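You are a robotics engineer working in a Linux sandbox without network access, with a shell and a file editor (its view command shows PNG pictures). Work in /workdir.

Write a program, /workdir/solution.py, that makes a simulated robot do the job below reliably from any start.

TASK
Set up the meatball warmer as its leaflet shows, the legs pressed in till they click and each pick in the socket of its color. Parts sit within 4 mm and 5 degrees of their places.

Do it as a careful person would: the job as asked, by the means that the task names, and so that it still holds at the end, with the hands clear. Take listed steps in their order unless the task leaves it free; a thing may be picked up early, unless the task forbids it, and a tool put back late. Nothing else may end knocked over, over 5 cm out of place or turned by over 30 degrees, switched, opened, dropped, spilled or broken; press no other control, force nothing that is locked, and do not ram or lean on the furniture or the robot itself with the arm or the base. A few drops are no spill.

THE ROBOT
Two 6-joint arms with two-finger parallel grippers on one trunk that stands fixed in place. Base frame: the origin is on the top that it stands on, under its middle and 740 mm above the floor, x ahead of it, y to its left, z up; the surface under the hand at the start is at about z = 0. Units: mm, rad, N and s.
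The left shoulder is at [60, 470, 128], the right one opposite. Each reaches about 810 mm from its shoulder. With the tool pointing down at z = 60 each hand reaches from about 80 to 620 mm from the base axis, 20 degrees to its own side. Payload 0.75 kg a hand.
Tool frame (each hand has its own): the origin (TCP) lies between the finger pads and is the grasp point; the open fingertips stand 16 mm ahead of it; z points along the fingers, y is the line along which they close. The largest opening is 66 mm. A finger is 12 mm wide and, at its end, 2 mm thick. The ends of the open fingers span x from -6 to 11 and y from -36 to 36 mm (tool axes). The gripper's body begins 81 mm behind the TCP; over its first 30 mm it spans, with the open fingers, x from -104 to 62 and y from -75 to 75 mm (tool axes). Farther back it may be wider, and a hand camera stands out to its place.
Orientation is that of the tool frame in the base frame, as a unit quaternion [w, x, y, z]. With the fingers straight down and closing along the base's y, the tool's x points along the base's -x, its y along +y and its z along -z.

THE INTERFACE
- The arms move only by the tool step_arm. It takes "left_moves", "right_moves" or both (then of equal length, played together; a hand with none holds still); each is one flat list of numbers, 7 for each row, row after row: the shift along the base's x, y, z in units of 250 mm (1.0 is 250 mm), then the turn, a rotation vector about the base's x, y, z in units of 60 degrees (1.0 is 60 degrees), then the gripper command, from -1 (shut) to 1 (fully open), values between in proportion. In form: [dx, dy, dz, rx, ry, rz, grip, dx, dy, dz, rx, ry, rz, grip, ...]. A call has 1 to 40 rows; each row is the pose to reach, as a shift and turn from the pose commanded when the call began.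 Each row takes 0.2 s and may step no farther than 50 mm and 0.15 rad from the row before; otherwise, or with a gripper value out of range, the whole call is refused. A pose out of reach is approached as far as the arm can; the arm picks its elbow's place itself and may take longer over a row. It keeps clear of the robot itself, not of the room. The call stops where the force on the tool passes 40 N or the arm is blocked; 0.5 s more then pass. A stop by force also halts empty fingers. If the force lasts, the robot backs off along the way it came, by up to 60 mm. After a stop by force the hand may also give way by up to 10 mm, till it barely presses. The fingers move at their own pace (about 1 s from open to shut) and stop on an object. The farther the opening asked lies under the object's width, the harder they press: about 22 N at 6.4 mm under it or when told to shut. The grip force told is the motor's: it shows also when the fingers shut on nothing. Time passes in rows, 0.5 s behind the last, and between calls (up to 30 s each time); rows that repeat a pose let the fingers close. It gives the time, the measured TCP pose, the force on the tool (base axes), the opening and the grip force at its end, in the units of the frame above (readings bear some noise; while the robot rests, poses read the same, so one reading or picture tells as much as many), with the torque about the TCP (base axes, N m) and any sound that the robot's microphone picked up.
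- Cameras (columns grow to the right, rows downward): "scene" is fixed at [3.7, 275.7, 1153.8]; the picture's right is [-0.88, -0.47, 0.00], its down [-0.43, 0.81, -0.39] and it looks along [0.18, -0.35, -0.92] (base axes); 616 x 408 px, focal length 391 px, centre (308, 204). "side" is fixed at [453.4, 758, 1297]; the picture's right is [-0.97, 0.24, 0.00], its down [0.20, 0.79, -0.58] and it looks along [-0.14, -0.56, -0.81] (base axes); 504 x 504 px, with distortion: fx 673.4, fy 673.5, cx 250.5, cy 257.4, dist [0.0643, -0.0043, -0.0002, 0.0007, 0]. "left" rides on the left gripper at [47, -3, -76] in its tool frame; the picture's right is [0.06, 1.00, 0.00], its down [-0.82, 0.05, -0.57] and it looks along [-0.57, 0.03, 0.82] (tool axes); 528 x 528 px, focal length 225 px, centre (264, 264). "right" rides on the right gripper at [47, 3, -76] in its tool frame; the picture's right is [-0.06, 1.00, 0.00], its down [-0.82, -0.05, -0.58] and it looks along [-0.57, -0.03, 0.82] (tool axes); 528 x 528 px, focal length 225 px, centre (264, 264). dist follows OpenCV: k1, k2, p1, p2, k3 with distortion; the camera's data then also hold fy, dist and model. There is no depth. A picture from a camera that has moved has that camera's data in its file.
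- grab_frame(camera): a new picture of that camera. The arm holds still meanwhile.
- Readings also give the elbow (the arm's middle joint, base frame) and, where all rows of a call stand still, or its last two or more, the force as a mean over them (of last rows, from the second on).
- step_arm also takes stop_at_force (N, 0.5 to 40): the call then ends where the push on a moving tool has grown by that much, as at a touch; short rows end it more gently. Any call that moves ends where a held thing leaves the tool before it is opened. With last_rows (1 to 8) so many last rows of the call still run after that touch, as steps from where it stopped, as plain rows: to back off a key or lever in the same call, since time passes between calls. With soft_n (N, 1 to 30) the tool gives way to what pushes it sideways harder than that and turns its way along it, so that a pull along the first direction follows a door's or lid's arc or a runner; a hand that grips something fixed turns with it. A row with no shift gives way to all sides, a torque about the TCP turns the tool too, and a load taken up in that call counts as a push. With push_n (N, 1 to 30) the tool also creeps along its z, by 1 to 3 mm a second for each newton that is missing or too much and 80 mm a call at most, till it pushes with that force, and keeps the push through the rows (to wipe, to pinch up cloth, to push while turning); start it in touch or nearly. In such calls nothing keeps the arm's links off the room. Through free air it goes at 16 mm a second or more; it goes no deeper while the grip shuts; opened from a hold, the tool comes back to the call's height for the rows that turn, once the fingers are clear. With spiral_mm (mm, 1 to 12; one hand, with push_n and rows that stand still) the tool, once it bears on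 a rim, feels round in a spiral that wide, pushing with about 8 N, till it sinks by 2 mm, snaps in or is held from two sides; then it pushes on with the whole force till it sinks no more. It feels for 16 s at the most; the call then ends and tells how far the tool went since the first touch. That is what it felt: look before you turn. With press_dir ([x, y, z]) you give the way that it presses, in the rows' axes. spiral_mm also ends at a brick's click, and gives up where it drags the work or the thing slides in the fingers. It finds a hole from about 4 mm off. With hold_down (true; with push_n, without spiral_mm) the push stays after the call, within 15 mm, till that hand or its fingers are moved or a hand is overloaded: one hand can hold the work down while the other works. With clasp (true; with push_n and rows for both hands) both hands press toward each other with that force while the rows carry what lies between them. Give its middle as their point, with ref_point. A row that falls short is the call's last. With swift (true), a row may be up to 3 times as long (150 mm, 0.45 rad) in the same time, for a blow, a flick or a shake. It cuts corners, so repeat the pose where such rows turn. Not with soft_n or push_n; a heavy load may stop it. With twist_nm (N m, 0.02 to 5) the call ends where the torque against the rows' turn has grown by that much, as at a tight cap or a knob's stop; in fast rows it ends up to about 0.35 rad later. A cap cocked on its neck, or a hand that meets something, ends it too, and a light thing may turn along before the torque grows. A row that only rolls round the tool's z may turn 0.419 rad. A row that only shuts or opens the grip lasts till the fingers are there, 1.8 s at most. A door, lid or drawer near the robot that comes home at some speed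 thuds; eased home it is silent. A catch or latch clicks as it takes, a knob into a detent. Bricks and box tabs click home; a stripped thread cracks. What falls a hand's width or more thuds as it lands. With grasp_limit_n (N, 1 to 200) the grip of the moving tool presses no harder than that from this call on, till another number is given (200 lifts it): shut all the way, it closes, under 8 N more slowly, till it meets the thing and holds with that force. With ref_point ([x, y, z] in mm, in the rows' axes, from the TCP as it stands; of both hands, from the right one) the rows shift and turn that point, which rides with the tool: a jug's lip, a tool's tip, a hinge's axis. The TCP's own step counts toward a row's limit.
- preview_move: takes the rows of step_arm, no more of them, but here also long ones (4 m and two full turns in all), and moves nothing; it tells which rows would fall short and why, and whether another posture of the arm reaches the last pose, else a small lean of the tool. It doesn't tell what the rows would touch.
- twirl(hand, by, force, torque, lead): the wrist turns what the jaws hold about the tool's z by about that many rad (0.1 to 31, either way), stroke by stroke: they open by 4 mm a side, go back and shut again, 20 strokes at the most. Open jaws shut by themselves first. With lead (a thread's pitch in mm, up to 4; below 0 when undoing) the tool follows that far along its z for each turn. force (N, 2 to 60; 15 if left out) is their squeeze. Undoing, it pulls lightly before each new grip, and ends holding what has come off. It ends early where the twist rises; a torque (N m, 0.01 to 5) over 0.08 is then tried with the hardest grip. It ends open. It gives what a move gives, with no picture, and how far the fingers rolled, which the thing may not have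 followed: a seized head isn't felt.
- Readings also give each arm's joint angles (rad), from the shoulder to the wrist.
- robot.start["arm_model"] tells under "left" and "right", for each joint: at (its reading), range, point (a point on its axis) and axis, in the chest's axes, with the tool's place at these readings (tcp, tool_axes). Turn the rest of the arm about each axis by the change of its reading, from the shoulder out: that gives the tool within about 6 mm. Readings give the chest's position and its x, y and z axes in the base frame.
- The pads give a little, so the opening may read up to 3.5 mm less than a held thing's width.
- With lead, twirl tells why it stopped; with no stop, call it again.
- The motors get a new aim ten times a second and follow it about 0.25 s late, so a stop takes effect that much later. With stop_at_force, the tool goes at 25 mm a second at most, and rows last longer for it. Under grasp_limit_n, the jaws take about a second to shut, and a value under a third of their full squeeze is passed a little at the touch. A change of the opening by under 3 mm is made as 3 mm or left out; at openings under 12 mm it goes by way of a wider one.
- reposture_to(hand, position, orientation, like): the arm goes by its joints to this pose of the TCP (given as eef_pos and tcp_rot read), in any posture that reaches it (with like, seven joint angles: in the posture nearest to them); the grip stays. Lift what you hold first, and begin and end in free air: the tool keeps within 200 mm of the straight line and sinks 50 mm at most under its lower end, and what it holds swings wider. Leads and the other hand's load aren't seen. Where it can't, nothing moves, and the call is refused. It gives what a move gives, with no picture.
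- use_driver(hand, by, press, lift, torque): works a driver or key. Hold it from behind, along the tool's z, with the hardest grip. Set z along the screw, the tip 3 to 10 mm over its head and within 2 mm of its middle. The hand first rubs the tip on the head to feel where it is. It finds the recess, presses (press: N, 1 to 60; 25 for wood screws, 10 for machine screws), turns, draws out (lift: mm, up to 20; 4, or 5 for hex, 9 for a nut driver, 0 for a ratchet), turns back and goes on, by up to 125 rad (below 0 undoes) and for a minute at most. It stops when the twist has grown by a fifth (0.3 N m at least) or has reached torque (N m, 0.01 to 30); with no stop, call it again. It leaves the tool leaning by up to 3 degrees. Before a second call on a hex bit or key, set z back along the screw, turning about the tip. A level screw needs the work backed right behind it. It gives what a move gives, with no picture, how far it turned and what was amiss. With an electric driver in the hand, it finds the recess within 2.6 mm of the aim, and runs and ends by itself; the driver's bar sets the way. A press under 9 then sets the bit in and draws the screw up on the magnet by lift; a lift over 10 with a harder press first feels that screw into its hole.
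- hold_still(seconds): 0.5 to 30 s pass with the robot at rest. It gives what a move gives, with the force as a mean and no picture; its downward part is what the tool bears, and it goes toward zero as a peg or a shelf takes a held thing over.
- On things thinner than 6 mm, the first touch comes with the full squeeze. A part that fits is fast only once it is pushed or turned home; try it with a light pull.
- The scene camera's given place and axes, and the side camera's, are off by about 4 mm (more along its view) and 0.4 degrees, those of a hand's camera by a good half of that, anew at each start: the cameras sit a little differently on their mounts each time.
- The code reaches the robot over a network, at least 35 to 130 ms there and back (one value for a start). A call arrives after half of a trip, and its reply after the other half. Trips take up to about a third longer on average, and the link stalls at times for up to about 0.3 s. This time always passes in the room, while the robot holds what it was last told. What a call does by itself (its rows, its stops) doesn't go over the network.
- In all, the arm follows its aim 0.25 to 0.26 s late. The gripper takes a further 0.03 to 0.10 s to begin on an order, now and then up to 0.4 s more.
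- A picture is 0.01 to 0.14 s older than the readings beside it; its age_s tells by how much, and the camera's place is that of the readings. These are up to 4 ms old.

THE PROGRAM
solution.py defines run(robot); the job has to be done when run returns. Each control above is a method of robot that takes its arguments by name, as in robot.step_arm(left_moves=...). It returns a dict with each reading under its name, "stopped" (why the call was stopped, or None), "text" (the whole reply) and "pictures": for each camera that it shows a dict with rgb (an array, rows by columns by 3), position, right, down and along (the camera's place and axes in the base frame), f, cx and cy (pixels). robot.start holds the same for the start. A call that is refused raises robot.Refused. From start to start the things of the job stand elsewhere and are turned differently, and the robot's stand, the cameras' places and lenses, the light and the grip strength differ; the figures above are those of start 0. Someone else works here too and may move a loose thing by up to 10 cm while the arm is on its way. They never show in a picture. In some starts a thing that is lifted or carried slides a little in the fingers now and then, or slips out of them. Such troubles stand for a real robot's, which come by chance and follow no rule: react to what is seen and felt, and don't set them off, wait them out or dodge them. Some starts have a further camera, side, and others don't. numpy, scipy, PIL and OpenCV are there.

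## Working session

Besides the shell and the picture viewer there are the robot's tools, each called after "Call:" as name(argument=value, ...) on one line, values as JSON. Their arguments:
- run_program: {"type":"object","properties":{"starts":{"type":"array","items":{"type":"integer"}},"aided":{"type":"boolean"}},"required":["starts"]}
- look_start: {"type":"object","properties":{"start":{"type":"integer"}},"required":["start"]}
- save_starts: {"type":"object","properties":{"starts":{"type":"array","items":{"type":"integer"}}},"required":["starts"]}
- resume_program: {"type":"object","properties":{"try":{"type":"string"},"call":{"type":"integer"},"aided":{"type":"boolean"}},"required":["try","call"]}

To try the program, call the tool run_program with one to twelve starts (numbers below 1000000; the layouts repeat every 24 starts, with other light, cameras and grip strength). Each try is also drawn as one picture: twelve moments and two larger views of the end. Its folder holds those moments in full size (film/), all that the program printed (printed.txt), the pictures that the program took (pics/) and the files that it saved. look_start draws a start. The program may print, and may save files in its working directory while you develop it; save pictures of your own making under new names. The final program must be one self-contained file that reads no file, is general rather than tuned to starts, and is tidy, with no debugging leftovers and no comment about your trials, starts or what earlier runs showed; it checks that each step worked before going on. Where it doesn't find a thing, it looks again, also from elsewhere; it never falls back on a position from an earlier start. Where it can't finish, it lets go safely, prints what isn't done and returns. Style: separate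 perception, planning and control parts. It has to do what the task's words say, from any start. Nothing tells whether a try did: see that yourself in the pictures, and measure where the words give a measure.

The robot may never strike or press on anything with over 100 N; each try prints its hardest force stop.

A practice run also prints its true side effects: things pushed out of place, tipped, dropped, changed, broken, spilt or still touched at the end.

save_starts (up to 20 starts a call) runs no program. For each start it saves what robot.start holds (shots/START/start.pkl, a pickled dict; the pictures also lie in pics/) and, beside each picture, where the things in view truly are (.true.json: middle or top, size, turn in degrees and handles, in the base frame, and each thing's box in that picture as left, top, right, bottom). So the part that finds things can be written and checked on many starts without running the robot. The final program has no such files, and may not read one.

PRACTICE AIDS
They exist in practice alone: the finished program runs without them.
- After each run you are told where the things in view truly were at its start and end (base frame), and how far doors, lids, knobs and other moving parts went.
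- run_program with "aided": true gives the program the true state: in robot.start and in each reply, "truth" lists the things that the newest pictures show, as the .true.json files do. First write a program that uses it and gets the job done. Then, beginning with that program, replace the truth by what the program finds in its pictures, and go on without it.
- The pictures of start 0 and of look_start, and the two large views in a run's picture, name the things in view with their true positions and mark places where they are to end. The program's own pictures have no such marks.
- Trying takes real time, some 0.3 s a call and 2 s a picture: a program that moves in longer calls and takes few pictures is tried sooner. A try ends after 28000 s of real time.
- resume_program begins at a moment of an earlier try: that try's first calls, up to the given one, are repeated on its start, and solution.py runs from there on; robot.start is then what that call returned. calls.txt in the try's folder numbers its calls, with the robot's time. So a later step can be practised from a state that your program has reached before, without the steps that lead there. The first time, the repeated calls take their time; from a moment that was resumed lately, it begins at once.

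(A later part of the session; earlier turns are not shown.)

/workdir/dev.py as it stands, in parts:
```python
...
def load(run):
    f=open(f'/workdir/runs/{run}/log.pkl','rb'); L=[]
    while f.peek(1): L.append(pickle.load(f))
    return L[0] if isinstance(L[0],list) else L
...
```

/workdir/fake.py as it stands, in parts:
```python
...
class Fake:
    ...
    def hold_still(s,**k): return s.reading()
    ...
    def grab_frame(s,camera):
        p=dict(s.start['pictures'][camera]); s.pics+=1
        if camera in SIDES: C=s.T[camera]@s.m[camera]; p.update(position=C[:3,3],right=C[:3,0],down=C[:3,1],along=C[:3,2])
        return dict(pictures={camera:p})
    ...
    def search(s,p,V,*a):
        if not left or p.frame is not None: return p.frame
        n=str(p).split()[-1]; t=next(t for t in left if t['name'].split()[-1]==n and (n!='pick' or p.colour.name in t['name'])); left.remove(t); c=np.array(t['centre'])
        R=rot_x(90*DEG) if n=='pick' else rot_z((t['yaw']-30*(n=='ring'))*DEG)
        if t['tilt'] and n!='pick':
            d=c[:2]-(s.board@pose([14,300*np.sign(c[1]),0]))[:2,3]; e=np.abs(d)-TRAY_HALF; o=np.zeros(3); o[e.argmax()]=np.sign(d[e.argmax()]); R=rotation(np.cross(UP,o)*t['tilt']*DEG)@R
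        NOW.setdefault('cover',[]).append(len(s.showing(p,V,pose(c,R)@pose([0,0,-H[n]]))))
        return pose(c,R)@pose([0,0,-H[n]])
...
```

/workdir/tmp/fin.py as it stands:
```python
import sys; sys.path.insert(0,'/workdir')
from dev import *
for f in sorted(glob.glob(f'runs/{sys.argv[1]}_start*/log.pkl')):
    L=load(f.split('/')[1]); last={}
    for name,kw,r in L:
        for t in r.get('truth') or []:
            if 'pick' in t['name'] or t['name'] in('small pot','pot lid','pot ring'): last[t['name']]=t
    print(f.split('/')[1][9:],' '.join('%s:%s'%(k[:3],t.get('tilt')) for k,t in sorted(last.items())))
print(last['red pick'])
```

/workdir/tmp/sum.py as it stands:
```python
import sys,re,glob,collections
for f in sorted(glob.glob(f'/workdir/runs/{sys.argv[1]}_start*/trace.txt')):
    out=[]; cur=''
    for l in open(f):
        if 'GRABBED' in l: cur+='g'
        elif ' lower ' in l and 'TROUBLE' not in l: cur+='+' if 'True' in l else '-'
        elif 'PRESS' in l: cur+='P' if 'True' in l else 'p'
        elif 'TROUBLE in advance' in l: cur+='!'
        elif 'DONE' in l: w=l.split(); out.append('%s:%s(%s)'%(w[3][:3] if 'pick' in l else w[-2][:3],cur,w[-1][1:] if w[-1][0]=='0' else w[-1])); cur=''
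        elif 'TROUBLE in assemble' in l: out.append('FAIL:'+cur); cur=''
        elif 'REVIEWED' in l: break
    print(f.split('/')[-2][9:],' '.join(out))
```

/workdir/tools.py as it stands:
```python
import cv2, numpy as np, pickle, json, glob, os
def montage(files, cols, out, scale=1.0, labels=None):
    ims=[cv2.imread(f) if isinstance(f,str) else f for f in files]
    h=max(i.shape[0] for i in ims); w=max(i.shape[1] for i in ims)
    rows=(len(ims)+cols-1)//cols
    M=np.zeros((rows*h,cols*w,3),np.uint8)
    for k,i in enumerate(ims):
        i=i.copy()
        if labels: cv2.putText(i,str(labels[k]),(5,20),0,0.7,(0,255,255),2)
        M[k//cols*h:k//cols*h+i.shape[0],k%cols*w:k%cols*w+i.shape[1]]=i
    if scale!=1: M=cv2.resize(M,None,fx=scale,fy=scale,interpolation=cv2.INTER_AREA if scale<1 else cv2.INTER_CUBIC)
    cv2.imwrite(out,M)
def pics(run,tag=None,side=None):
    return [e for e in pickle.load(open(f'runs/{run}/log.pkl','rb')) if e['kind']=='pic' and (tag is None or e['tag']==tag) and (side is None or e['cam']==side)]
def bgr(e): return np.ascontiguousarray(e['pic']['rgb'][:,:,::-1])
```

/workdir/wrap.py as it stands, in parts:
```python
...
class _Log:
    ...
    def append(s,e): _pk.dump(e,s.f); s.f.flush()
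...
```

Call:
run_program(starts=[145,148,146,157,160,162,163,164], aided=true)

```text
start 145: the program ran to its end; ended at 1443 s after 987 calls; force stops 0; side effects: none; picture: runs/018_start145/film.png
truly, at the start (base frame, mm): candle cup middle [215.0, -489.0, 14.0], turned 105.0 degrees; tea light middle [384.0, -440.0, 21.0], turned 90.0 degrees; candle cup middle [309.0, -440.0, 17.0], turned 90.0 degrees; tea light middle [456.0, -440.0, 21.0], turned 90.0 degrees; pot ring middle [233.0, 343.0, 15.0], turned -82.0 degrees; small pot middle [402.0, 338.0, 45.0], turned -82.0 degrees; pot lid middle [297.0, 222.0, 31.0], turned 98.0 degrees; green pick middle [274.0, -322.0, 16.0], turned -103.0 degrees; white pick middle [314.0, -322.0, 16.0], turned -103.0 degrees; red pick middle [354.0, -322.0, 16.0], turned -103.0 degrees; orange pick middle [394.0, -322.0, 16.0], turned -103.0 degrees; blue pick middle [434.0, -322.0, 16.0], turned -103.0 degrees; yellow pick middle [474.0, -322.0, 16.0], turned -103.0 degrees; leg middle [219.0, -255.0, 46.0], turned 90.0 degrees; leg middle [219.0, -310.0, 46.0], turned 90.0 degrees; leg middle [219.0, -365.0, 46.0], turned 90.0 degrees
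truly, at the end (base frame, mm): candle cup middle [342.0, -24.0, 28.0], turned -110.0 degrees; tea light middle [343.0, -76.0, 36.0], turned 158.0 degrees; candle cup middle [342.0, -77.0, 28.0], turned 137.0 degrees; tea light middle [341.0, -24.0, 36.0], turned 153.0 degrees; pot ring middle [330.0, -57.0, 90.0], turned 150.0 degrees; small pot middle [335.0, -51.0, 122.0], turned -179.0 degrees; pot lid middle [336.0, -51.0, 170.0], turned 159.0 degrees; green pick middle [391.0, 67.0, 83.0], turned 90.0 degrees; white pick middle [392.0, -164.0, 83.0], turned -91.0 degrees; red pick middle [279.0, 68.0, 83.0], turned 89.0 degrees; orange pick middle [336.0, -163.0, 83.0], turned -92.0 degrees; blue pick middle [278.0, -167.0, 83.0], turned -90.0 degrees; yellow pick middle [335.0, 65.0, 84.0], turned 90.0 degrees; leg middle [301.0, 7.0, 58.0], turned 136.0 degrees; leg middle [301.0, -107.0, 58.0], turned 105.0 degrees; leg middle [400.0, -50.0, 58.0], turned 102.0 degrees
Trying again, as the left arm was stopped (stopped in row 7 (left hand): the held thing left the tool; the commanded pose is now the measured one).
The warmer is set up.

start 148: the program ran to its end; ended at 1489 s after 1004 calls; force stops 0; side effects: none; picture: runs/018_start148/film.png
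truly, at the start (base frame, mm): candle cup middle [191.0, -435.0, 15.0], turned 168.0 degrees; tea light middle [367.0, -389.0, 21.0], turned 11.0 degrees; candle cup middle [305.0, -389.0, 17.0], turned 89.0 degrees; tea light middle [452.0, -391.0, 21.0], turned 89.0 degrees; pot ring middle [241.0, 437.0, 13.0], turned 38.0 degrees; small pot middle [434.0, 330.0, 45.0], turned -90.0 degrees; pot lid middle [314.0, 230.0, 31.0], turned 90.0 degrees; green pick middle [271.0, -271.0, 16.0], turned -104.0 degrees; white pick middle [311.0, -272.0, 16.0], turned -104.0 degrees; red pick middle [351.0, -272.0, 16.0], turned -104.0 degrees; orange pick middle [391.0, -273.0, 16.0], turned -104.0 degrees; blue pick middle [431.0, -274.0, 16.0], turned -104.0 degrees; yellow pick middle [471.0, -274.0, 16.0], turned -104.0 degrees; leg middle [217.0, -203.0, 46.0], turned 89.0 degrees; leg middle [217.0, -258.0, 46.0], turned 89.0 degrees; leg middle [216.0, -313.0, 46.0], turned 89.0 degrees
truly, at the end (base frame, mm): candle cup middle [343.0, 27.0, 28.0], turned 49.0 degrees; tea light middle [343.0, 28.0, 36.0], turned 54.0 degrees; candle cup middle [343.0, -26.0, 28.0], turned 134.0 degrees; tea light middle [342.0, -27.0, 36.0], turned 157.0 degrees; pot ring middle [342.0, 0.0, 90.0], turned -90.0 degrees; small pot middle [335.0, -1.0, 122.0], turned 180.0 degrees; pot lid middle [335.0, -1.0, 170.0], turned 153.0 degrees; green pick middle [389.0, 112.0, 83.0], turned 90.0 degrees; white pick middle [391.0, -115.0, 84.0], turned -90.0 degrees; red pick middle [278.0, 118.0, 83.0], turned 92.0 degrees; orange pick middle [335.0, -118.0, 83.0], turned -91.0 degrees; blue pick middle [279.0, -117.0, 83.0], turned -92.0 degrees; yellow pick middle [337.0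, 116.0, 83.0], turned 90.0 degrees; leg middle [301.0, 57.0, 58.0], turned 76.0 degrees; leg middle [400.0, 0.0, 58.0], turned 43.0 degrees; leg middle [301.0, -57.0, 58.0], turned 26.0 degrees
The warmer is set up.

start 146: the program ran to its end; ended at 1440 s after 978 calls; force stops 0; side effects: none; picture: runs/018_start146/film.png
truly, at the start (base frame, mm): candle cup middle [236.0, -487.0, 15.0], turned 35.0 degrees; tea light middle [384.0, -440.0, 21.0], turned 90.0 degrees; candle cup middle [309.0, -440.0, 17.0], turned 90.0 degrees; tea light middle [487.0, -464.0, 21.0], turned 150.0 degrees; pot ring middle [254.0, 391.0, 13.0], turned -46.0 degrees; small pot middle [434.0, 280.0, 45.0], turned -90.0 degrees; pot lid middle [314.0, 180.0, 31.0], turned 90.0 degrees; green pick middle [274.0, -323.0, 16.0], turned -102.0 degrees; white pick middle [314.0, -323.0, 16.0], turned -102.0 degrees; red pick middle [354.0, -323.0, 16.0], turned -102.0 degrees; orange pick middle [394.0, -323.0, 16.0], turned -102.0 degrees; blue pick middle [434.0, -323.0, 16.0], turned -102.0 degrees; yellow pick middle [474.0, -323.0, 16.0], turned -102.0 degrees; leg middle [219.0, -255.0, 46.0], turned 90.0 degrees; leg middle [219.0, -310.0, 46.0], turned 90.0 degrees; leg middle [219.0, -365.0, 46.0], turned 90.0 degrees
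truly, at the end (base frame, mm): candle cup middle [343.0, -23.0, 28.0], turned -130.0 degrees; tea light middle [343.0, -77.0, 36.0], turned 165.0 degrees; candle cup middle [343.0, -77.0, 28.0], turned 135.0 degrees; tea light middle [343.0, -23.0, 36.0], turned -113.0 degrees; pot ring middle [331.0, -44.0, 90.0], turned 30.0 degrees; small pot middle [335.0, -51.0, 122.0], turned -180.0 degrees; pot lid middle [336.0, -52.0, 170.0], turned 158.0 degrees; green pick middle [390.0, 66.0, 84.0], turned 90.0 degrees; white pick middle [386.0, -166.0, 83.0], turned -90.0 degrees; red pick middle [281.0, 67.0, 83.0], turned 90.0 degrees; orange pick middle [332.0, -167.0, 83.0], turned -91.0 degrees; blue pick middle [279.0, -166.0, 84.0], turned -92.0 degrees; yellow pick middle [336.0, 66.0, 83.0], turned 90.0 degrees; leg middle [301.0, -107.0, 58.0], turned 91.0 degrees; leg middle [301.0, 7.0, 58.0], turned 136.0 degrees; leg middle [400.0, -50.0, 58.0], turned 103.0 degrees
The warmer is set up.

start 157: the program ran to its end; ended at 1486 s after 960 calls; force stops 0; side effects: none; picture: runs/018_start157/film.png
truly, at the start (base frame, mm): candle cup middle [139.0, -268.0, 7.0], turned -39.0 degrees; tea light middle [402.0, -424.0, 21.0], turned -168.0 degrees; candle cup middle [309.0, -440.0, 17.0], turned 90.0 degrees; tea light middle [463.0, -430.0, 21.0], turned 122.0 degrees; pot ring middle [163.0, 291.0, 12.0], turned 82.0 degrees; small pot middle [368.0, 391.0, 43.0], turned -97.0 degrees; pot lid middle [314.0, 180.0, 31.0], turned 90.0 degrees; green pick middle [274.0, -322.0, 16.0], turned -101.0 degrees; white pick middle [314.0, -322.0, 16.0], turned -101.0 degrees; red pick middle [354.0, -322.0, 16.0], turned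 -101.0 degrees; orange pick middle [394.0, -322.0, 16.0], turned -101.0 degrees; blue pick middle [434.0, -322.0, 16.0], turned -101.0 degrees; yellow pick middle [474.0, -322.0, 16.0], turned -101.0 degrees; leg middle [219.0, -255.0, 46.0], turned 90.0 degrees; leg middle [219.0, -310.0, 46.0], turned 90.0 degrees; leg middle [219.0, -365.0, 46.0], turned 90.0 degrees
truly, at the end (base frame, mm): candle cup middle [343.0, -23.0, 28.0], turned -22.0 degrees; tea light middle [343.0, -76.0, 36.0], turned -100.0 degrees; candle cup middle [343.0, -76.0, 28.0], turned 137.0 degrees; tea light middle [344.0, -22.0, 36.0], turned -177.0 degrees; pot ring middle [342.0, -50.0, 90.0], turned -90.0 degrees; small pot middle [333.0, -50.0, 122.0], turned 179.0 degrees; pot lid middle [333.0, -50.0, 170.0], turned 159.0 degrees; green pick middle [390.0, 62.0, 83.0], turned 90.0 degrees; white pick middle [388.0, -167.0, 83.0], turned -90.0 degrees; red pick middle [279.0, 68.0, 83.0], turned 89.0 degrees; orange pick middle [335.0, -165.0, 84.0], turned -91.0 degrees; blue pick middle [279.0, -168.0, 83.0], turned -90.0 degrees; yellow pick middle [336.0, 67.0, 83.0], turned 90.0 degrees; leg middle [301.0, -107.0, 58.0], turned 94.0 degrees; leg middle [400.0, -50.0, 58.0], turned 90.0 degrees; leg middle [301.0, 7.0, 58.0], turned 91.0 degrees
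The warmer is set up.

start 160: the program ran to its end; ended at 1466 s after 960 calls; force stops 0; side effects: none; picture: runs/018_start160/film.png
truly, at the start (base frame, mm): candle cup middle [134.0, -300.0, 7.0], turned -63.0 degrees; tea light middle [384.0, -440.0, 21.0], turned 90.0 degrees; candle cup middle [309.0, -440.0, 17.0], turned 90.0 degrees; tea light middle [448.0, -447.0, 21.0], turned 129.0 degrees; pot ring middle [271.0, 392.0, 13.0], turned -16.0 degrees; small pot middle [423.0, 277.0, 45.0], turned -92.0 degrees; pot lid middle [300.0, 181.0, 31.0], turned 88.0 degrees; green pick middle [274.0, -323.0, 16.0], turned -102.0 degrees; white pick middle [314.0, -323.0, 16.0], turned -102.0 degrees; red pick middle [354.0, -323.0, 16.0], turned -102.0 degrees; orange pick middle [394.0, -323.0, 16.0], turned -102.0 degrees; blue pick middle [434.0, -323.0, 16.0], turned -102.0 degrees; yellow pick middle [474.0, -323.0, 16.0], turned -102.0 degrees; leg middle [219.0, -255.0, 46.0], turned 90.0 degrees; leg middle [219.0, -310.0, 46.0], turned 90.0 degrees; leg middle [219.0, -365.0, 46.0], turned 90.0 degrees
truly, at the end (base frame, mm): candle cup middle [343.0, -22.0, 28.0], turned 30.0 degrees; tea light middle [343.0, -77.0, 36.0], turned 148.0 degrees; candle cup middle [343.0, -77.0, 28.0], turned 136.0 degrees; tea light middle [343.0, -22.0, 36.0], turned -146.0 degrees; pot ring middle [330.0, -42.0, 90.0], turned 30.0 degrees; small pot middle [334.0, -49.0, 122.0], turned -179.0 degrees; pot lid middle [335.0, -49.0, 170.0], turned 159.0 degrees; green pick middle [390.0, 68.0, 83.0], turned 89.0 degrees; white pick middle [387.0, -167.0, 83.0], turned -91.0 degrees; red pick middle [281.0, 67.0, 83.0],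 turned 90.0 degrees; orange pick middle [334.0, -162.0, 83.0], turned -91.0 degrees; blue pick middle [279.0, -162.0, 83.0], turned -90.0 degrees; yellow pick middle [334.0, 68.0, 83.0], turned 90.0 degrees; leg middle [301.0, 7.0, 58.0], turned 132.0 degrees; leg middle [400.0, -50.0, 58.0], turned 77.0 degrees; leg middle [301.0, -107.0, 58.0], turned 115.0 degrees
The warmer is set up.

start 162: the program ran to its end; ended at 1553 s after 1027 calls; force stops 0; side effects: none; picture: runs/018_start162/film.png
truly, at the start (base frame, mm): candle cup middle [206.0, -452.0, 17.0], turned 102.0 degrees; tea light middle [384.0, -440.0, 21.0], turned 90.0 degrees; candle cup middle [309.0, -440.0, 17.0], turned 90.0 degrees; tea light middle [454.0, -431.0, 21.0], turned -86.0 degrees; pot ring middle [116.0, 279.0, 11.0], turned 74.0 degrees; small pot middle [410.0, 357.0, 45.0], turned -10.0 degrees; pot lid middle [295.0, 199.0, 31.0], turned -150.0 degrees; green pick middle [274.0, -322.0, 16.0], turned -104.0 degrees; white pick middle [314.0, -322.0, 16.0], turned -104.0 degrees; red pick middle [354.0, -322.0, 16.0], turned -104.0 degrees; orange pick middle [394.0, -322.0, 16.0], turned -104.0 degrees; blue pick middle [434.0, -322.0, 16.0], turned -104.0 degrees; yellow pick middle [474.0, -322.0, 16.0], turned -104.0 degrees; leg middle [219.0, -255.0, 46.0], turned 90.0 degrees; leg middle [219.0, -310.0, 46.0], turned 90.0 degrees; leg middle [219.0, -365.0, 46.0], turned 90.0 degrees
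truly, at the end (base frame, mm): candle cup middle [343.0, -22.0, 28.0], turned -153.0 degrees; tea light middle [343.0, -76.0, 36.0], turned 166.0 degrees; candle cup middle [342.0, -76.0, 28.0], turned 136.0 degrees; tea light middle [343.0, -22.0, 36.0], turned -40.0 degrees; pot ring middle [330.0, -56.0, 90.0], turned 150.0 degrees; small pot middle [335.0, -49.0, 122.0], turned 0.0 degrees; pot lid middle [335.0, -50.0, 170.0], turned -94.0 degrees; green pick middle [391.0, 65.0, 84.0], turned 93.0 degrees; white pick middle [388.0, -168.0, 83.0], turned -90.0 degrees; red pick middle [281.0, 66.0, 84.0], turned 90.0 degrees; orange pick middle [335.0, -167.0, 84.0], turned -90.0 degrees; blue pick middle [282.0, -166.0, 83.0], turned -90.0 degrees; yellow pick middle [336.0, 66.0, 84.0], turned 89.0 degrees; leg middle [301.0, 7.0, 58.0], turned 123.0 degrees; leg middle [301.0, -107.0, 58.0], turned 100.0 degrees; leg middle [400.0, -50.0, 58.0], turned 105.0 degrees
Trying again, as the lid has been moved.
The warmer is set up.

start 163: the program ran to its end; ended at 1566 s after 1061 calls; force stops 0; side effects: none; picture: runs/018_start163/film.png
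truly, at the start (base frame, mm): candle cup middle [241.0, -440.0, 14.0], turned -114.0 degrees; tea light middle [384.0, -390.0, 21.0], turned 90.0 degrees; candle cup middle [309.0, -390.0, 17.0], turned 90.0 degrees; tea light middle [447.0, -427.0, 21.0], turned -88.0 degrees; pot ring middle [245.0, 425.0, 15.0], turned 146.0 degrees; small pot middle [442.0, 416.0, 45.0], turned -122.0 degrees; pot lid middle [303.0, 235.0, 31.0], turned 88.0 degrees; green pick middle [274.0, -272.0, 16.0], turned -102.0 degrees; white pick middle [314.0, -272.0, 16.0], turned -102.0 degrees; red pick middle [354.0, -272.0, 16.0], turned -102.0 degrees; orange pick middle [394.0, -272.0, 16.0], turned -102.0 degrees; blue pick middle [434.0, -272.0, 16.0], turned -102.0 degrees; yellow pick middle [474.0, -272.0, 16.0], turned -102.0 degrees; leg middle [219.0, -205.0, 46.0], turned 90.0 degrees; leg middle [219.0, -260.0, 46.0], turned 90.0 degrees; leg middle [219.0, -315.0, 46.0], turned 90.0 degrees
truly, at the end (base frame, mm): candle cup middle [342.0, 28.0, 28.0], turned 89.0 degrees; tea light middle [343.0, -26.0, 36.0], turned 134.0 degrees; candle cup middle [343.0, -26.0, 28.0], turned 128.0 degrees; tea light middle [342.0, 28.0, 36.0], turned -30.0 degrees; pot ring middle [329.0, -7.0, 90.0], turned 150.0 degrees; small pot middle [333.0, 0.0, 122.0], turned -180.0 degrees; pot lid middle [333.0, -1.0, 170.0], turned 131.0 degrees; green pick middle [386.0, 114.0, 83.0], turned 89.0 degrees; white pick middle [390.0, -117.0, 84.0], turned -90.0 degrees; red pick middle [280.0, 113.0, 84.0], turned 90.0 degrees; orange pick middle [336.0, -117.0, 83.0], turned -90.0 degrees; blue pick middle [278.0, -117.0, 83.0], turned -90.0 degrees; yellow pick middle [336.0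, 116.0, 83.0], turned 90.0 degrees; leg middle [400.0, 0.0, 58.0], turned 91.0 degrees; leg middle [301.0, -57.0, 58.0], turned 15.0 degrees; leg middle [301.0, 57.0, 58.0], turned 44.0 degrees
Trying again, as the candle cup has been moved.
Trying again, as the left arm finds no way.
The warmer is set up.

start 164: the program ran to its end; ended at 1655 s after 1175 calls; force stops 0; side effects: none; picture: runs/018_start164/film.png
truly, at the start (base frame, mm): candle cup middle [139.0, -346.0, 7.0], turned 139.0 degrees; tea light middle [384.0, -440.0, 21.0], turned 90.0 degrees; candle cup middle [309.0, -440.0, 17.0], turned 90.0 degrees; tea light middle [441.0, -461.0, 21.0], turned 109.0 degrees; pot ring middle [216.0, 370.0, 15.0], turned -173.0 degrees; small pot middle [425.0, 369.0, 45.0], turned 73.0 degrees; pot lid middle [308.0, 182.0, 31.0], turned 92.0 degrees; green pick middle [274.0, -323.0, 16.0], turned -102.0 degrees; white pick middle [314.0, -323.0, 16.0], turned -102.0 degrees; red pick middle [354.0, -323.0, 16.0], turned -102.0 degrees; orange pick middle [394.0, -323.0, 16.0], turned -102.0 degrees; blue pick middle [434.0, -323.0, 16.0], turned -102.0 degrees; yellow pick middle [474.0, -323.0, 16.0], turned -102.0 degrees; leg middle [219.0, -255.0, 46.0], turned 90.0 degrees; leg middle [219.0, -310.0, 46.0], turned 90.0 degrees; leg middle [219.0, -365.0, 46.0], turned 90.0 degrees
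truly, at the end (base frame, mm): candle cup middle [341.0, -23.0, 28.0], turned 64.0 degrees; tea light middle [342.0, -78.0, 36.0], turned 150.0 degrees; candle cup middle [342.0, -77.0, 28.0], turned 151.0 degrees; tea light middle [340.0, -22.0, 36.0], turned 173.0 degrees; pot ring middle [330.0, -42.0, 90.0], turned 30.0 degrees; small pot middle [334.0, -49.0, 122.0], turned 1.0 degrees; pot lid middle [333.0, -49.0, 170.0], turned 159.0 degrees; green pick middle [390.0, 65.0, 84.0], turned 90.0 degrees; white pick middle [391.0, -167.0, 83.0], turned -90.0 degrees; red pick middle [281.0, 67.0, 83.0], turned 90.0 degrees; orange pick middle [333.0, -166.0, 84.0], turned -90.0 degrees; blue pick middle [277.0, -165.0, 83.0], turned -90.0 degrees; yellow pick middle [335.0, 62.0, 83.0], turned 90.0 degrees; leg middle [301.0, -107.0, 58.0], turned 105.0 degrees; leg middle [400.0, -50.0, 58.0], turned 88.0 degrees; leg middle [301.0, 7.0, 58.0], turned 118.0 degrees
Trying again, as the yellow pick does not go into its place.
Trying again, as the red pick does not go into its place.
The warmer is set up.
```

```bash
cd /workdir; python3 tmp/sum.py 018 | cut -c1-330; python3 tmp/fin.py 018 | cut -c1-200; grep -h "GRABBED" runs/018_*/trace.txt runs/016_*/trace.txt | python3 -c "
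import sys,re,collections,numpy as np
d=collections.defaultdict(list)
for l in sys.stdin:
    m=re.search(r'GRABBED (.*) width (\S+)',l); k=m.group(1).split()[-1]; w=float(m.group(2)); d[k+('_press' if k=='leg' and w<9 else '')].append(w)
for k,v in d.items(): print(k,len(v),np.percentile(v,[0,5,50,95,100]).round(1))
"
```

```text
145 cup:g+(.19) cup:g+(.22) lig:g+(.22) lig:g+(.26) leg:g+gP(.00) leg:g+gP(.00) leg:g+gP(.00) rin:g!g+(.22) pot:g+(.61) lid:g+(.29) gre:g+g+(.40) yel:g+g+(.22) red:g+g+(.50) whi:g+(.37) ora:g+(.45) blu:g+(.35)
146 cup:g+(.24) cup:g+(.14) lig:g+(.36) lig:g+(.16) leg:g+gP(.00) leg:g+gP(.00) leg:g+gP(.00) rin:g+(.28) pot:g+(.47) lid:g+(.21) gre:g+g+(.16) yel:g+g+(.37) red:g+g+(.44) whi:g+(.80) ora:g+(.49) blu:g+(.15)
148 cup:g+(.25) cup:g+(.28) lig:g+(.31) lig:g+(.18) leg:g---+gP(.00) leg:g+gP(.00) leg:g+gP(.00) rin:g+(.15) pot:g+(.48) lid:g+(.19) gre:g+g+(.47) yel:g+g+(.40) red:g+g+(.49) whi:g+(.33) ora:g+(.46) blu:g+(.48)
157 cup:g+(.24) cup:g+(.21) lig:g+(.55) lig:g+(.35) leg:g+gP(.00) leg:g+gP(.00) leg:g+gP(.00) rin:g+(.08) pot:g+(.26) lid:g+(.07) gre:g+g+(.34) yel:g+g+(.40) red:g+g+(.47) whi:g+(.42) ora:g+(.49) blu:g+(.47)
160 cup:g-+(.12) cup:g+(.17) lig:g+(.28) lig:g+(.21) leg:g+gP(.00) leg:g+gP(.00) leg:g+gP(.00) rin:g+(.21) pot:g+(.14) lid:g+(.15) gre:g+g+(.46) yel:g+g+(.61) red:g+g+(.46) whi:g+(.46) ora:g+(.44) blu:g+(.48)
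162 cup:g+(.14) cup:g+(.20) lig:g+(.45) lig:g+(.32) leg:g+gP(.00) leg:g+gP(.00) leg:g+gP(.00) rin:g+(.23) pot:g+(.31) lid:!g+(.12) gre:g+g+(.25) yel:g+g+g+(.30) red:g+g+(.36) whi:g+(.42) ora:g+(.62) blu:g+(.43)
163 cup:g+(.25) cup:!g+(.32) lig:g+(.24) lig:g+(.20) leg:g+gP(.00) leg:g-+gP(.00) leg:g+gP(.00) rin:g+(.27) pot:g+(.34) lid:g+(.84) gre:g+g!+g+(.41) yel:g+g+(.35) red:g+g+(.34) whi:g+(.56) ora:g+(.43) blu:g+(.52)
164 cup:g+(.27) cup:g+(.11) lig:g+(.68) lig:g+(.17) leg:g+gP(.00) leg:g+gP(.00) leg:g+gP(.00) rin:g+(.25) pot:g+(.20) lid:g+(.27) gre:g+g+(.20) yel:g-----!+g+g-+(.38) red:g-----!+g+g+(.47) whi:g+(.46) ora:g+(.18) blu:g+(.30)
145 blu:3 gre:3 ora:3 pot:0 pot:0 red:3 sma:0 whi:3 yel:1
146 blu:1 gre:1 ora:3 pot:0 pot:0 red:3 sma:0 whi:3 yel:3
148 blu:3 gre:3 ora:3 pot:0 pot:0 red:3 sma:0 whi:3 yel:3
157 blu:4 gre:3 ora:1 pot:0 pot:0 red:4 sma:0 whi:3 yel:3
160 blu:3 gre:3 ora:3 pot:0 pot:0 red:4 sma:0 whi:4 yel:3
162 blu:3 gre:2 ora:2 pot:0 pot:0 red:2 sma:0 whi:3 yel:2
163 blu:3 gre:3 ora:3 pot:0 pot:0 red:2 sma:0 whi:2 yel:3
164 blu:3 gre:1 ora:1 pot:0 pot:0 red:3 sma:0 whi:3 yel:3
{'name': 'red pick', 'centre': [281.0, 67.0, 83.0], 'size': [12.0, 12.0, 125.0], 'yaw': 90.0, 'tilt': 3, 'foot_top_z': [21.0, 146.0]}
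cup 32 [43.5 43.6 44.2 45.  45.4]
light 32 [36.  36.1 36.5 36.6 36.7]
leg 48 [13.4 13.6 13.7 13.9 14. ]
leg_press 48 [5.4 5.5 5.8 6.1 6.1]
ring 17 [16.4 16.5 16.9 18.  18.1]
pot 16 [2.4 2.5 2.7 3.2 3.3]
lid 16 [26.6 26.6 27.  27.2 27.2]
pick 148 [ 2.8 10.7 10.9 11.  11.2]
```

```bash
cd /workdir && grep -n "DONE\|TROUBLE" runs/018_start164/trace.txt | cut -c1-130 | tail -16; cat tmp/t.sh
```

```text
199: 413  571.9 DONE leg 0.00
227: 455  630.5 DONE pot ring 0.25
255: 498  690.5 DONE pot 0.20
283: 539  746.0 DONE lid 0.27
336: 626  897.7 DONE green pick 0.20
383: 717 1005.2 TROUBLE in put the yellow pick does not go into its place
384: 717 1005.2 TROUBLE in advance the yellow pick does not go into its place
385: 718 1006.0 TROUBLE in travel the right arm finds no way
386: 718 1006.0 TROUBLE in put the right arm finds no way
454: 831 1163.1 DONE yellow pick 0.38
501: 923 1274.2 TROUBLE in put the red pick does not go into its place
502: 923 1274.2 TROUBLE in advance the red pick does not go into its place
558:1021 1417.9 DONE red pick 0.47
585:1069 1489.9 DONE white pick 0.46
612:1114 1558.5 DONE orange pick 0.18
639:1159 1628.0 DONE blue pick 0.30
grep -v -e register -e preview /workdir/runs/${4:-013}_start$1/trace.txt | awk -v a=$2 -v b=$3 '$1>=a && $1<=b' | cut -c1-5,13-165
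```

```bash
cd /workdir && bash tmp/t.sh 164 627 760 018 | cut -c1-170; echo; grep -n "width 2.8" runs/018_*/trace.txt | grep pick | cut -c1-160 | head -3
```

```text
 634       measure yellow pick 2 merit 0.56 moved [-0.1  1.2 -0.3] [ 0.4  0.  -0. ]
 634       colour 0.89
 634 LOCATED yellow pick right [ 141.  -210.9   14.9] tilt [ -0.  -57.3] yaw 97.63
 634   plan right 5.32 grasp 0 to [ 63.9 206.1   5.7] [ 0.6 -0.8  0. ] q [-0.1  0.5  1.8  0.9  1.2  1. ]
 637       measure yellow pick 3 merit 0.61 moved [ 0.5 -0.  -1.1] [-0.1 -0.   0. ]
 637       measure yellow pick 1 merit 0.71 moved [ 0.1 -0.2 -0.5] [ 0.1 -0.6  0.2]
 641     home_in 3 [ 0.2 -0.3  1.6] [-0.1  0.2  0. ]
 644   GRABBED yellow pick width 10.70 in hand [ 0.2  0.1  0.3  0.1 -0.  -0. ]
 646       measure yellow pick 1 merit 0.67 moved [0.1 2.  1.2] [0.2 0.1 0.3]
 646       measure yellow pick 1 merit 0.66 moved [0.1 2.8 0.1] [0.2 0.1 1.1]
 646     load [ 2.5  0.1  0.8 -0.3  0.1 -0.1] width 10.70 q [-0.1  0.5  1.8  0.9  1.2  1. ]
 650       measure yellow pick 1 merit 0.71 moved [-0.6 -0.6  0.1] [-0.7 -0.  -0.2]
 650     load [ 2.5 -0.4  0.7  0.3 -0.2 -0.4] width 10.70 q [1.2 0.7 1.3 0.9 1.  1.7]
 653       measure yellow pick 1 merit 0.66 moved [ 0.1 -0.1  0.3] [-0.  -0.  -0.3]
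 653       measure yellow pick 1 merit 0.68 moved [ 0.2 -0.2  0.5] [ 0.  -0.1 -1.6]
 653     load [ 2.7 -0.3  0.4  0.6 -0.3 -0.3] width 10.70 q [1.2 0.7 1.3 0.9 0.9 1.6]
 656     home_in 3 [ 0.2 -0.3  2.3] [-0.  -0.  -0.3]
 658     lower False 2 [0.  1.4 4.3] F [-0.9 -8.5 11.4]
 662       measure yellow pick 1 merit 0.71 moved [-0.2  0.  -0.1] [-0.1  0.  -0.2]
 662     load [ 2.7 -0.5  0.6  0.8 -0.5 -0.1] width 10.70 q [1.2 0.7 1.3 0.9 1.  1.6]
 665       measure yellow pick 1 merit 0.64 moved [ 0.2 -0.1  0.2] [-0.1  0.  -0.4]
 665       measure yellow pick 1 merit 0.66 moved [ 0.1 -0.1  0.2] [-0.1 -0.  -1.9]
 665     load [ 2.7 -0.3  0.3  1.2 -0.5  0.1] width 10.70 q [1.2 0.7 1.3 0.9 0.9 1.5]
 669     home_in 4 [0.1 0.2 1.6] [0.  0.  0.2]
 671     lower False 2 [-0.1  0.9  4.2] F [-0.5 -6.1 11.6]
 675       measure yellow pick 1 merit 0.69 moved [-0.2  0.1 -0.1] [ 0.1  0.1 -0.2]
 675     load [ 2.7 -0.5  0.6  1.2 -0.4  0.2] width 10.70 q [1.2 0.7 1.3 0.9 0.9 1.6]
 678       measure yellow pick 1 merit 0.65 moved [ 0.1 -0.1 -0. ] [-0.2 -0.1 -0.3]
 678       measure yellow pick 1 merit 0.66 moved [ 0.1 -0.1 -0. ] [-0.1 -0.1 -1.4]
 678     load [ 2.6 -0.3  0.5  1.5 -0.5  0.3] width 10.70 q [1.2 0.7 1.3 0.9 0.9 1.5]
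 682     home_in 4 [ 0.  -0.1  0.3] [-0.  0. -0.]
 684     lower False 2 [1.1 3.1 4.7] F [ -3.2 -10.7   6.8]
 688       measure yellow pick 1 merit 0.70 moved [-0.2  0.  -0. ] [ 0.1  0.1 -0.1]
 688     load [ 2.7 -0.5  0.6  1.6 -0.3  0.5] width 10.70 q [1.2 0.7 1.3 0.9 0.9 1.6]
 691       measure yellow pick 1 merit 0.65 moved [ 0.2 -0.1  0.1] [-0.2 -0.  -0.3]
 691       measure yellow pick 1 merit 0.66 moved [ 0.2 -0.1  0.2] [-0.1 -0.  -1.6]
 691     load [ 2.6 -0.3  0.4  1.9 -0.4  0.6] width 10.70 q [1.2 0.7 1.3 0.9 0.9 1.5]
 698     home_in 7 [-0.1  0.6  0.9] [-0.   0.2 -0.2]
 700     lower False 2 [0.4 2.2 5. ] F [ -1.9 -13.1  10.9]
 704       measure yellow pick 1 merit 0.69 moved [-0.2  0.1 -0.1] [ 0.2  0.1 -0.2]
 704     load [ 2.7 -0.5  0.6  1.8 -0.3  0.9] width 10.70 q [1.2 0.7 1.3 0.9 0.9 1.6]
 707       measure yellow pick 1 merit 0.66 moved [ 0.2 -0.1  0.1] [-0.2 -0.1 -0.3]
 707       measure yellow pick 1 merit 0.67 moved [ 0.2 -0.1  0.1] [-0.1 -0.1 -1.5]
 707     load [ 2.6 -0.3  0.4  2.2 -0.3  1. ] width 10.70 q [1.2 0.7 1.3 0.9 0.9 1.5]
 714     home_in 7 [-0.5 -0.2  1.1] [-0.   0.2 -0.4]
 716     lower False 2 [0.4 2.4 4.7] F [-0.4 -4.2 10.5]
 717 TROUBLE in put the yellow pick does not go into its place
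 717 TROUBLE in advance the yellow pick does not go into its place
 718 TROUBLE in travel the right arm finds no way
 718 TROUBLE in put the right arm finds no way
 722       measure yellow pick 1 merit 0.47 moved [-0.9 -0.1  0.8] [1.  0.1 0.1]
 722     load [ 3.5 -0.   0.2  1.4 -0.2  1.7] width 10.70 q [ 1.1  0.1  2.2  0.1  1.7 -0.1]
 725       measure yellow pick 1 merit 0.51 moved [ 1.1  0.2 -0.4] [-2.1 -0.1 -0.2]
 725       measure yellow pick 1 merit 0.49 moved [-1.3 -4.1 -6.9] [-2.3 -0.1  0.3]
 725     load [ 2.7  0.2  0.1  3.  -0.3  0.3] width 10.70 q [ 1.1  0.2  2.2  0.1  1.5 -0.1]
 730     home_in 5 [-0.4  0.5  0.6] [ 0.   0.1 -0.2]
 731     lower True 1 [-0.1  0.5  1.6] F [ 0.1  6.5 37.8]
 734   PUT
 734   RECOVERED 17
 741       measure yellow pick 2 merit 0.55 moved [ 8.2 13.1 -0.6] [-0.1  0.   0. ]
 741       colour 0.84
 741 LOCATED yellow pick right [-250.6 -330.4    5.1] tilt [27.3 50.4] yaw -134.16
 741   plan right 4.35 grasp 4 to [ 156.6 -247.6    5.7] [0.3 1.  0. ] q [ 1.1 -0.3  2.6  0.   0.8  0. ]
 744       measure yellow pick 3 merit 0.49 moved [-0.2  0.  -0.6] [-0.   0.1 -0. ]
 744       measure yellow pick 1 merit 0.39 moved [-0.4  0.2  0.1] [ 0. -0.  0.]
 748     home_in 3 [0.2 0.4 1.9] [ 0.2 -0.   0.2]
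 751   GRABBED yellow pick width 10.70 in hand [ 0.2  0.7 -0.1  0.1  0.  -0.4]
 753       measure yellow pick 1 merit 0.34 moved [0.8 0.3 0.5] [-0.4 -0.1  0. ]
 753       measure yellow pick 1 merit 0.37 moved [ 1.4  1.2 -0.5] [-0.2 -0.   0.3]
 753     load [-0.5  0.2 -0.6  0.  -0.  -0.7] width 10.70 q [ 1.1 -0.3  2.6  0.   0.9  0. ]
 756       measure yellow pick 1 merit 0.41 moved [-0.   0.2  0.1] [ 0.4  0.  -0.1]
 756       measure yellow pick 1 merit 0.46 moved [ 1.7  5.7 -5.8] [0.7 0.1 1.2]
 756     load [-6.4 -0.3  5.2 -1.1  0.1 -0. ] width 10.70 q [ 1.2  0.1  2.   0.   1.1 -0.1]
 759       measure yellow pick 1 merit 0.45 moved [ 0.1  0.1 -0.1] [0.1 0.  0.1]
 759       measure yellow pick 1 merit 0.48 moved [ 0.1  0.2 -0.3] [0.1 0.  0.2]
 759     load [-6.5 -0.4  5.3 -1.2  0.1  0.1] width 10.70 q [ 1.2  0.1  2.1 -0.   1.  -0.1]

runs/018_start162/trace.txt:377: 713 1080.5   GRABBED yellow pick width 2.80 in hand [ 0.3  0.2 -0.3 -0.1  0.1 -0.5]
```

```bash
cd /workdir && for f in runs/0*/trace.txt; do awk -v f=$f '/GRABBED/{g=$0} /TROUBLE in advance/ && (/left the tool/||/slipped/||/missed/){split(g,a,"GRABBED"); print substr(f,6,12), $1, substr(a[2],1,28), "|", substr($0,index($0,"advance")+8,60)}' $f; done; bash tmp/t.sh 145 455 500 018 | cut -c1-150 | grep -v measure
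```

```text
013_start13/ 370  leg width 5.80 in hand [ 0. | the right arm was stopped (stopped in row 3 (right hand): th
013_start20/ 472  pot ring width 16.40 in han | the left arm was stopped (stopped in row 6 (left hand): the 
013_start20/ 506  pot ring width 16.40 in han | the left arm was stopped (stopped in row 4 (left hand): the 
013_start5/t 111  | the fingers missed the candle cup
014_start105 146  candle cup width 43.70 in h | the fingers missed the candle cup
018_start145 431  pot ring width 18.10 in han | the left arm was stopped (stopped in row 7 (left hand): the 
 455     home_in 3 [-0.3 -0.2  2.5] [-0.   0.   0.2]
 458   GRABBED pot ring width 16.60 in hand [ 0.9 -0.  -1.   0.   0.   0.5]
 460     load [ 0.9 -0.2 -0.9  0.3 -0.3  3.1] width 16.60 q [-1.  -0.2  2.5  0.   0.9 -0. ]
 464     load [ 0.7 -0.2 -0.8  0.4 -0.2  3.2] width 16.60 q [-1.1  0.8  0.6  0.   1.8  2. ]
 467     load [ 0.7 -0.2 -0.8  0.5 -0.2  3.2] width 16.60 q [-1.1  0.7  0.8  0.   1.6  2. ]
 470     home_in 3 [-0.2 -0.2  1.4] [-0.1  0.  -0.1]
 473     lower True 3 [-0.7 -0.7  0.5] F [ 2.9 -6.4  3.3]
 476   PUT
 483       colour 0.78
 483 LOCATED pot ring left [-0.2  0.7 84.7] tilt [-0.  0.] yaw -120.11
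 483 DONE pot ring 0.22
 489       colour 0.85
 489 LOCATED pot left [ 67.8 388.3  10.8] tilt [ 0. -0.] yaw -81.49
 489   plan left 2.81 grasp 38 to [338.8 -48.3  86.4] [0. 0. 1.] q [-0.6 -0.   2.2  0.5  1.  -1.8]
 496     home_in 3 [-0.7 -0.1  2.2] [-0.1 -0.   0.2]
 499   GRABBED pot width 2.60 in hand [-0.6  0.2  0.1  0.2 -0.  -0.1]
```

```bash
cd /workdir && bash tmp/t.sh 145 410 455 018 | cut -c1-170; python3 - <<'E'
from dev import *
L=load('018_start145')
for i in range(424,434):
    name,kw,r=L[i]
    if name=='step_arm':
        t=[x for x in r.get('truth') or [] if x['name']=='pot ring']
        print(i+1,name,len(kw['left_moves'])//7,r['left_eef_pos'],r['left_width'],r['left_gripper_force'],r['left_force'],r.get('heard'),(r['stopped'] or '')[:30])
E
```

```text
 417       measure pot ring 2 merit 0.81 moved [ 0.1  0.3 -0.1] [ 0. -0. -0.]
 417       colour 0.89
 417 LOCATED pot ring left [-109.3  391.3   10.5] tilt [-0.  0.] yaw 8.08
 417   plan left 3.60 grasp 22 to [339.  -49.   84.8] [0. 0. 1.] q [-0.9 -0.1  2.5  0.3  0.7 -1.3]
 420       measure pot ring 3 merit 0.81 moved [-0.1  0.   0. ] [-0.1 -0.1  0.1]
 420       measure pot ring 1 merit 0.82 moved [-0.1  0.  -0.1] [-0.1  0.1  0.1]
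 424     home_in 3 [-0.2 -0.2  2.2] [ 0.1 -0.1 -0.1]
 427   GRABBED pot ring width 18.10 in hand [ 0.4 -0.  -0.6  0.   0.1  0.1]
 429       measure pot ring 1 merit 0.72 moved [ 0.6 -0.  -0.4] [-0.1 -0.1 -1.3]
 429       measure pot ring 1 merit 0.72 moved [ 0.6 -0.  -0.4] [-0.1 -0.  -1.3]
 429     load [ 1.1  0.1 -0.3  0.3  0.   1.4] width 17.80 q [-0.9 -0.2  2.5  0.3  0.8 -1.3]
 431 step_arm stopped in row 7 (left hand): the held thing left the tool; the commanded pose is now the measured one
 431 TROUBLE in travel the left arm was stopped (stopped in row 7 (left hand): the held thing left the tool; the commanded pose is now the measured one)
 431 TROUBLE in put the left arm was stopped (stopped in row 7 (left hand): the held thing left the tool; the commanded pose is now the measured one)
 431 TROUBLE in advance the left arm was stopped (stopped in row 7 (left hand): the held thing left the tool; the commanded pose is now the measured one)
 435   RECOVERED 4
 442   SEARCH pot ring 2 (array([238.9, 327.1,  14.9]), array([ 0., -0.,  1.]))
 448       measure pot ring 2 merit 0.79 moved [-0.   0.5 -0.4] [-0.  -0.   0.1]
 448       colour 0.89
 448 LOCATED pot ring left [-105.3  376.9   10.7] tilt [-0. -0.] yaw 4.70
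 448   plan left 3.64 grasp 1 to [339.  -49.   84.8] [0. 0. 1.] q [-1.  -0.2  2.5  0.   0.8 -0. ]
 451       measure pot ring 3 merit 0.80 moved [ 0.   0.1 -0.1] [ 0.1 -0.   0. ]
 451       measure pot ring 1 merit 0.87 moved [ 0.1  0.1 -0.2] [-0.1  0.1  0. ]
 455     home_in 3 [-0.3 -0.2  2.5] [-0.   0.   0.2]
425 step_arm 1 [236.5, 288.7, 37.9] 30.0 0.2 [-0.5, -1.7, 3.9] None 
426 step_arm 3 [236.0, 289.2, 31.6] 30.0 0.0 [0.1, -0.9, 4.8] None 
427 step_arm 1 [237.0, 288.2, 29.0] 30.0 0.0 [-0.9, -1.4, 5.4] None 
428 step_arm 1 [237.0, 288.7, 28.2] 18.1 25.8 [-0.1, -1.2, 5.5] None 
429 step_arm 6 [236.6, 289.6, 45.8] 17.8 25.9 [0.2, 0.0, -9.7] None 
432 step_arm 23 [238.7, 290.3, 143.7] 0.0 20.3 [0.0, 0.6, 1.6] None stopped in row 7 (left hand): 
433 step_arm 1 [238.7, 290.3, 143.7] 0.0 20.3 [1.0, 0.6, 0.4] None 
434 step_arm 1 [238.4, 290.1, 143.7] 0.0 20.6 [0.3, -0.3, -4.7] None 
```

```bash
cd /workdir && sed -n 755,790p runs/017_start145/calls.txt | tr '\n' ';'; echo; sed -n 743,781p runs/017_start148/calls.txt | tr '\n' ';'; echo; python3 - <<'E'
import json
for r,ns in (('145',(758,779,788)),('148',(746,770,779))):
    for n in ns:
        j=json.load(open(f'/workdir/runs/017_start{r}/pics/{n}_left.json')); print(r,n,j['position'],j['along'])
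E
```

```text
755 1089.5 s step_arm;756 1090.2 s step_arm;757 1091.2 s step_arm;758 1094.5 s step_arm;759 1096.5 s step_arm;760 1096.6 s preview_move;761 1098.1 s step_arm;762 1098.2 s grab_frame;763 1098.4 s preview_move;764 1102.0 s step_arm;765 1102.0 s grab_frame;766 1103.1 s preview_move;767 1106.8 s step_arm;768 1107.0 s preview_move;769 1109.2 s step_arm;770 1109.2 s grab_frame;771 1109.3 s preview_move;772 1112.9 s step_arm;773 1113.0 s grab_frame;774 1120.5 s preview_move;775 1122.9 s step_arm;776 1122.9 s grab_frame;777 1124.5 s step_arm;778 1126.1 s step_arm;779 1127.0 s step_arm;780 1127.8 s step_arm;781 1129.0 s step_arm;782 1129.7 s step_arm;783 1130.9 s step_arm;784 1132.6 s step_arm;785 1132.7 s grab_frame;786 1133.7 s preview_move;787 1141.5 s step_arm;788 1149.3 s step_arm;789 1149.3 s grab_frame;790 1149.7 s preview_move;
743 1110.3 s step_arm;744 1111.1 s step_arm;745 1112.1 s step_arm;746 1115.4 s step_arm;747 1116.6 s step_arm;748 1116.7 s preview_move;749 1118.3 s step_arm;750 1118.4 s grab_frame;751 1118.9 s preview_move;752 1122.5 s step_arm;753 1122.5 s grab_frame;754 1123.6 s preview_move;755 1127.0 s step_arm;756 1127.1 s preview_move;757 1129.7 s step_arm;758 1129.7 s grab_frame;759 1129.9 s preview_move;760 1133.5 s step_arm;761 1133.5 s grab_frame;762 1141.3 s preview_move;763 1148.9 s step_arm;764 1149.0 s grab_frame;765 1150.7 s step_arm;766 1152.3 s step_arm;767 1153.1 s step_arm;768 1154.0 s step_arm;769 1155.1 s step_arm;770 1155.9 s step_arm;771 1156.9 s step_arm;772 1158.7 s step_arm;773 1158.7 s grab_frame;774 1159.0 s preview_move;775 1164.8 s step_arm;776 1170.5 s step_arm;777 1170.6 s grab_frame;778 1171.2 s preview_move;779 1172.5 s step_arm;780 1172.6 s grab_frame;781 1174.1 s step_arm;
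145 758 [146.9, 29.1, 125.5] [0.1576, 0.147, -0.9765]
145 779 [193.7, 54.3, 126.3] [-0.1307, 0.0131, -0.9914]
145 788 [194.5, 53.1, 111.8] [-0.1437, 0.006, -0.9896]
148 746 [180.7, -101.9, 124.1] [-0.0582, -0.1725, -0.9833]
148 770 [186.4, -84.2, 127.8] [-0.0551, -0.1528, -0.9868]
148 779 [184.3, -83.0, 121.4] [-0.0457, -0.1565, -0.9866]
```

```bash
cd /workdir && sed -n 740,766p runs/017_start145/calls.txt | tr '\n' ';'; echo; ls runs/017_start145/pics | grep png | awk -F_ '$1>740 && $1<800' | tr '\n' ' '; echo; sed -n 726,750p runs/017_start148/calls.txt | tr '\n' ';'; echo;  ls runs/017_start148/pics | grep png | awk -F_ '$1>725 && $1<790' | tr '\n' ' '
```

```text
740 1076.6 s step_arm;741 1076.7 s grab_frame;742 1078.0 s step_arm;743 1079.0 s step_arm;744 1079.8 s step_arm;745 1080.5 s step_arm;746 1081.2 s step_arm;747 1082.0 s step_arm;748 1082.8 s step_arm;749 1083.7 s step_arm;750 1084.7 s step_arm;751 1085.6 s step_arm;752 1086.6 s step_arm;753 1087.5 s step_arm;754 1088.5 s step_arm;755 1089.5 s step_arm;756 1090.2 s step_arm;757 1091.2 s step_arm;758 1094.5 s step_arm;759 1096.5 s step_arm;760 1096.6 s preview_move;761 1098.1 s step_arm;762 1098.2 s grab_frame;763 1098.4 s preview_move;764 1102.0 s step_arm;765 1102.0 s grab_frame;766 1103.1 s preview_move;
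750_right.png 753_right.png 758_left.png 772_left.png 776_left.png 779_left.png 788_left.png 792_left.png 795_left.png 
726 1083.6 s preview_move;727 1090.8 s step_arm;728 1098.0 s step_arm;729 1098.0 s grab_frame;730 1098.4 s preview_move;731 1099.8 s step_arm;732 1099.9 s grab_frame;733 1101.2 s step_arm;734 1102.1 s step_arm;735 1102.9 s step_arm;736 1103.7 s step_arm;737 1104.7 s step_arm;738 1105.6 s step_arm;739 1106.6 s step_arm;740 1107.4 s step_arm;741 1108.4 s step_arm;742 1109.3 s step_arm;743 1110.3 s step_arm;744 1111.1 s step_arm;745 1112.1 s step_arm;746 1115.4 s step_arm;747 1116.6 s step_arm;748 1116.7 s preview_move;749 1118.3 s step_arm;750 1118.4 s grab_frame;
726_right.png 737_right.png 740_right.png 746_left.png 761_right.png 764_right.png 770_left.png 779_left.png 783_left.png 786_left.png 
```

```bash
cd /workdir && for s in 145 148; do paste <(grep grab_frame runs/017_start$s/calls.txt | cut -d' ' -f1,2) <(ls runs/017_start$s/pics | grep png | grep -v ^000 | sort -n) | awk '$1>690 && $1<800' | tr '\n' ';'; echo; grep -c grab_frame runs/017_start$s/calls.txt;  ls runs/017_start$s/pics | grep png | grep -vc ^000; done
```

```text
697 988.9	750_right.png;700 990.2	753_right.png;705 1018.6	758_left.png;719 1040.6	772_left.png;722 1044.7	776_left.png;725 1052.2	779_left.png;734 1061.9	788_left.png;738 1074.9	792_left.png;741 1076.7	795_left.png;762 1098.2	816_left.png;765 1102.0	820_left.png;770 1109.2	825_right.png;773 1113.0	828_right.png;776 1122.9	831_right.png;785 1132.7	840_right.png;789 1149.3	844_right.png;792 1151.1	847_right.png;
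184
184
693 1032.6	746_left.png;708 1056.8	761_right.png;711 1060.9	764_right.png;716 1073.9	770_left.png;725 1083.2	779_left.png;729 1098.0	783_left.png;732 1099.9	786_left.png;750 1118.4	804_left.png;753 1122.5	807_left.png;758 1129.7	812_right.png;761 1133.5	816_right.png;764 1149.0	819_right.png;773 1158.7	828_right.png;777 1170.6	832_right.png;780 1172.6	835_right.png;795 1189.6	850_right.png;798 1193.8	854_right.png;
178
178
```

```bash
cd /workdir && sed -n 703,719p runs/017_start145/calls.txt | tr '\n' ';'; echo; sed -n 691,708p runs/017_start148/calls.txt | tr '\n' ';'; echo; cat > solution.py <<'E'
def run(robot):
    def show(r):
        print({k: r[k] for k in ("clock", "left_eef_pos", "left_width", "left_gripper_force", "left_force", "stopped")})
    show(robot.start)
    print(robot.start["text"][-300:])
    r = robot.grab_frame(camera="left")
    show(r)
    print([t for t in r.get("truth", []) if "yellow" in t["name"]])
    show(robot.hold_still(seconds=1))
E
```

```text
703 1013.0 s preview_move;704 1018.6 s step_arm;705 1018.6 s grab_frame;706 1020.5 s step_arm;707 1021.8 s step_arm;708 1022.8 s step_arm;709 1023.5 s step_arm;710 1024.6 s step_arm;711 1025.5 s step_arm;712 1026.5 s step_arm;713 1027.2 s step_arm;714 1028.2 s step_arm;715 1031.6 s step_arm;716 1033.3 s step_arm;717 1033.4 s preview_move;718 1040.6 s step_arm;719 1040.6 s grab_frame;
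691 1025.4 s preview_move;692 1032.5 s step_arm;693 1032.6 s grab_frame;694 1034.3 s step_arm;695 1035.3 s step_arm;696 1036.2 s step_arm;697 1037.2 s step_arm;698 1038.4 s step_arm;699 1039.3 s step_arm;700 1040.5 s step_arm;701 1041.3 s step_arm;702 1042.6 s step_arm;703 1045.9 s step_arm;704 1046.0 s preview_move;705 1052.7 s step_arm;706 1052.7 s preview_move;707 1056.7 s step_arm;708 1056.8 s grab_frame;
```

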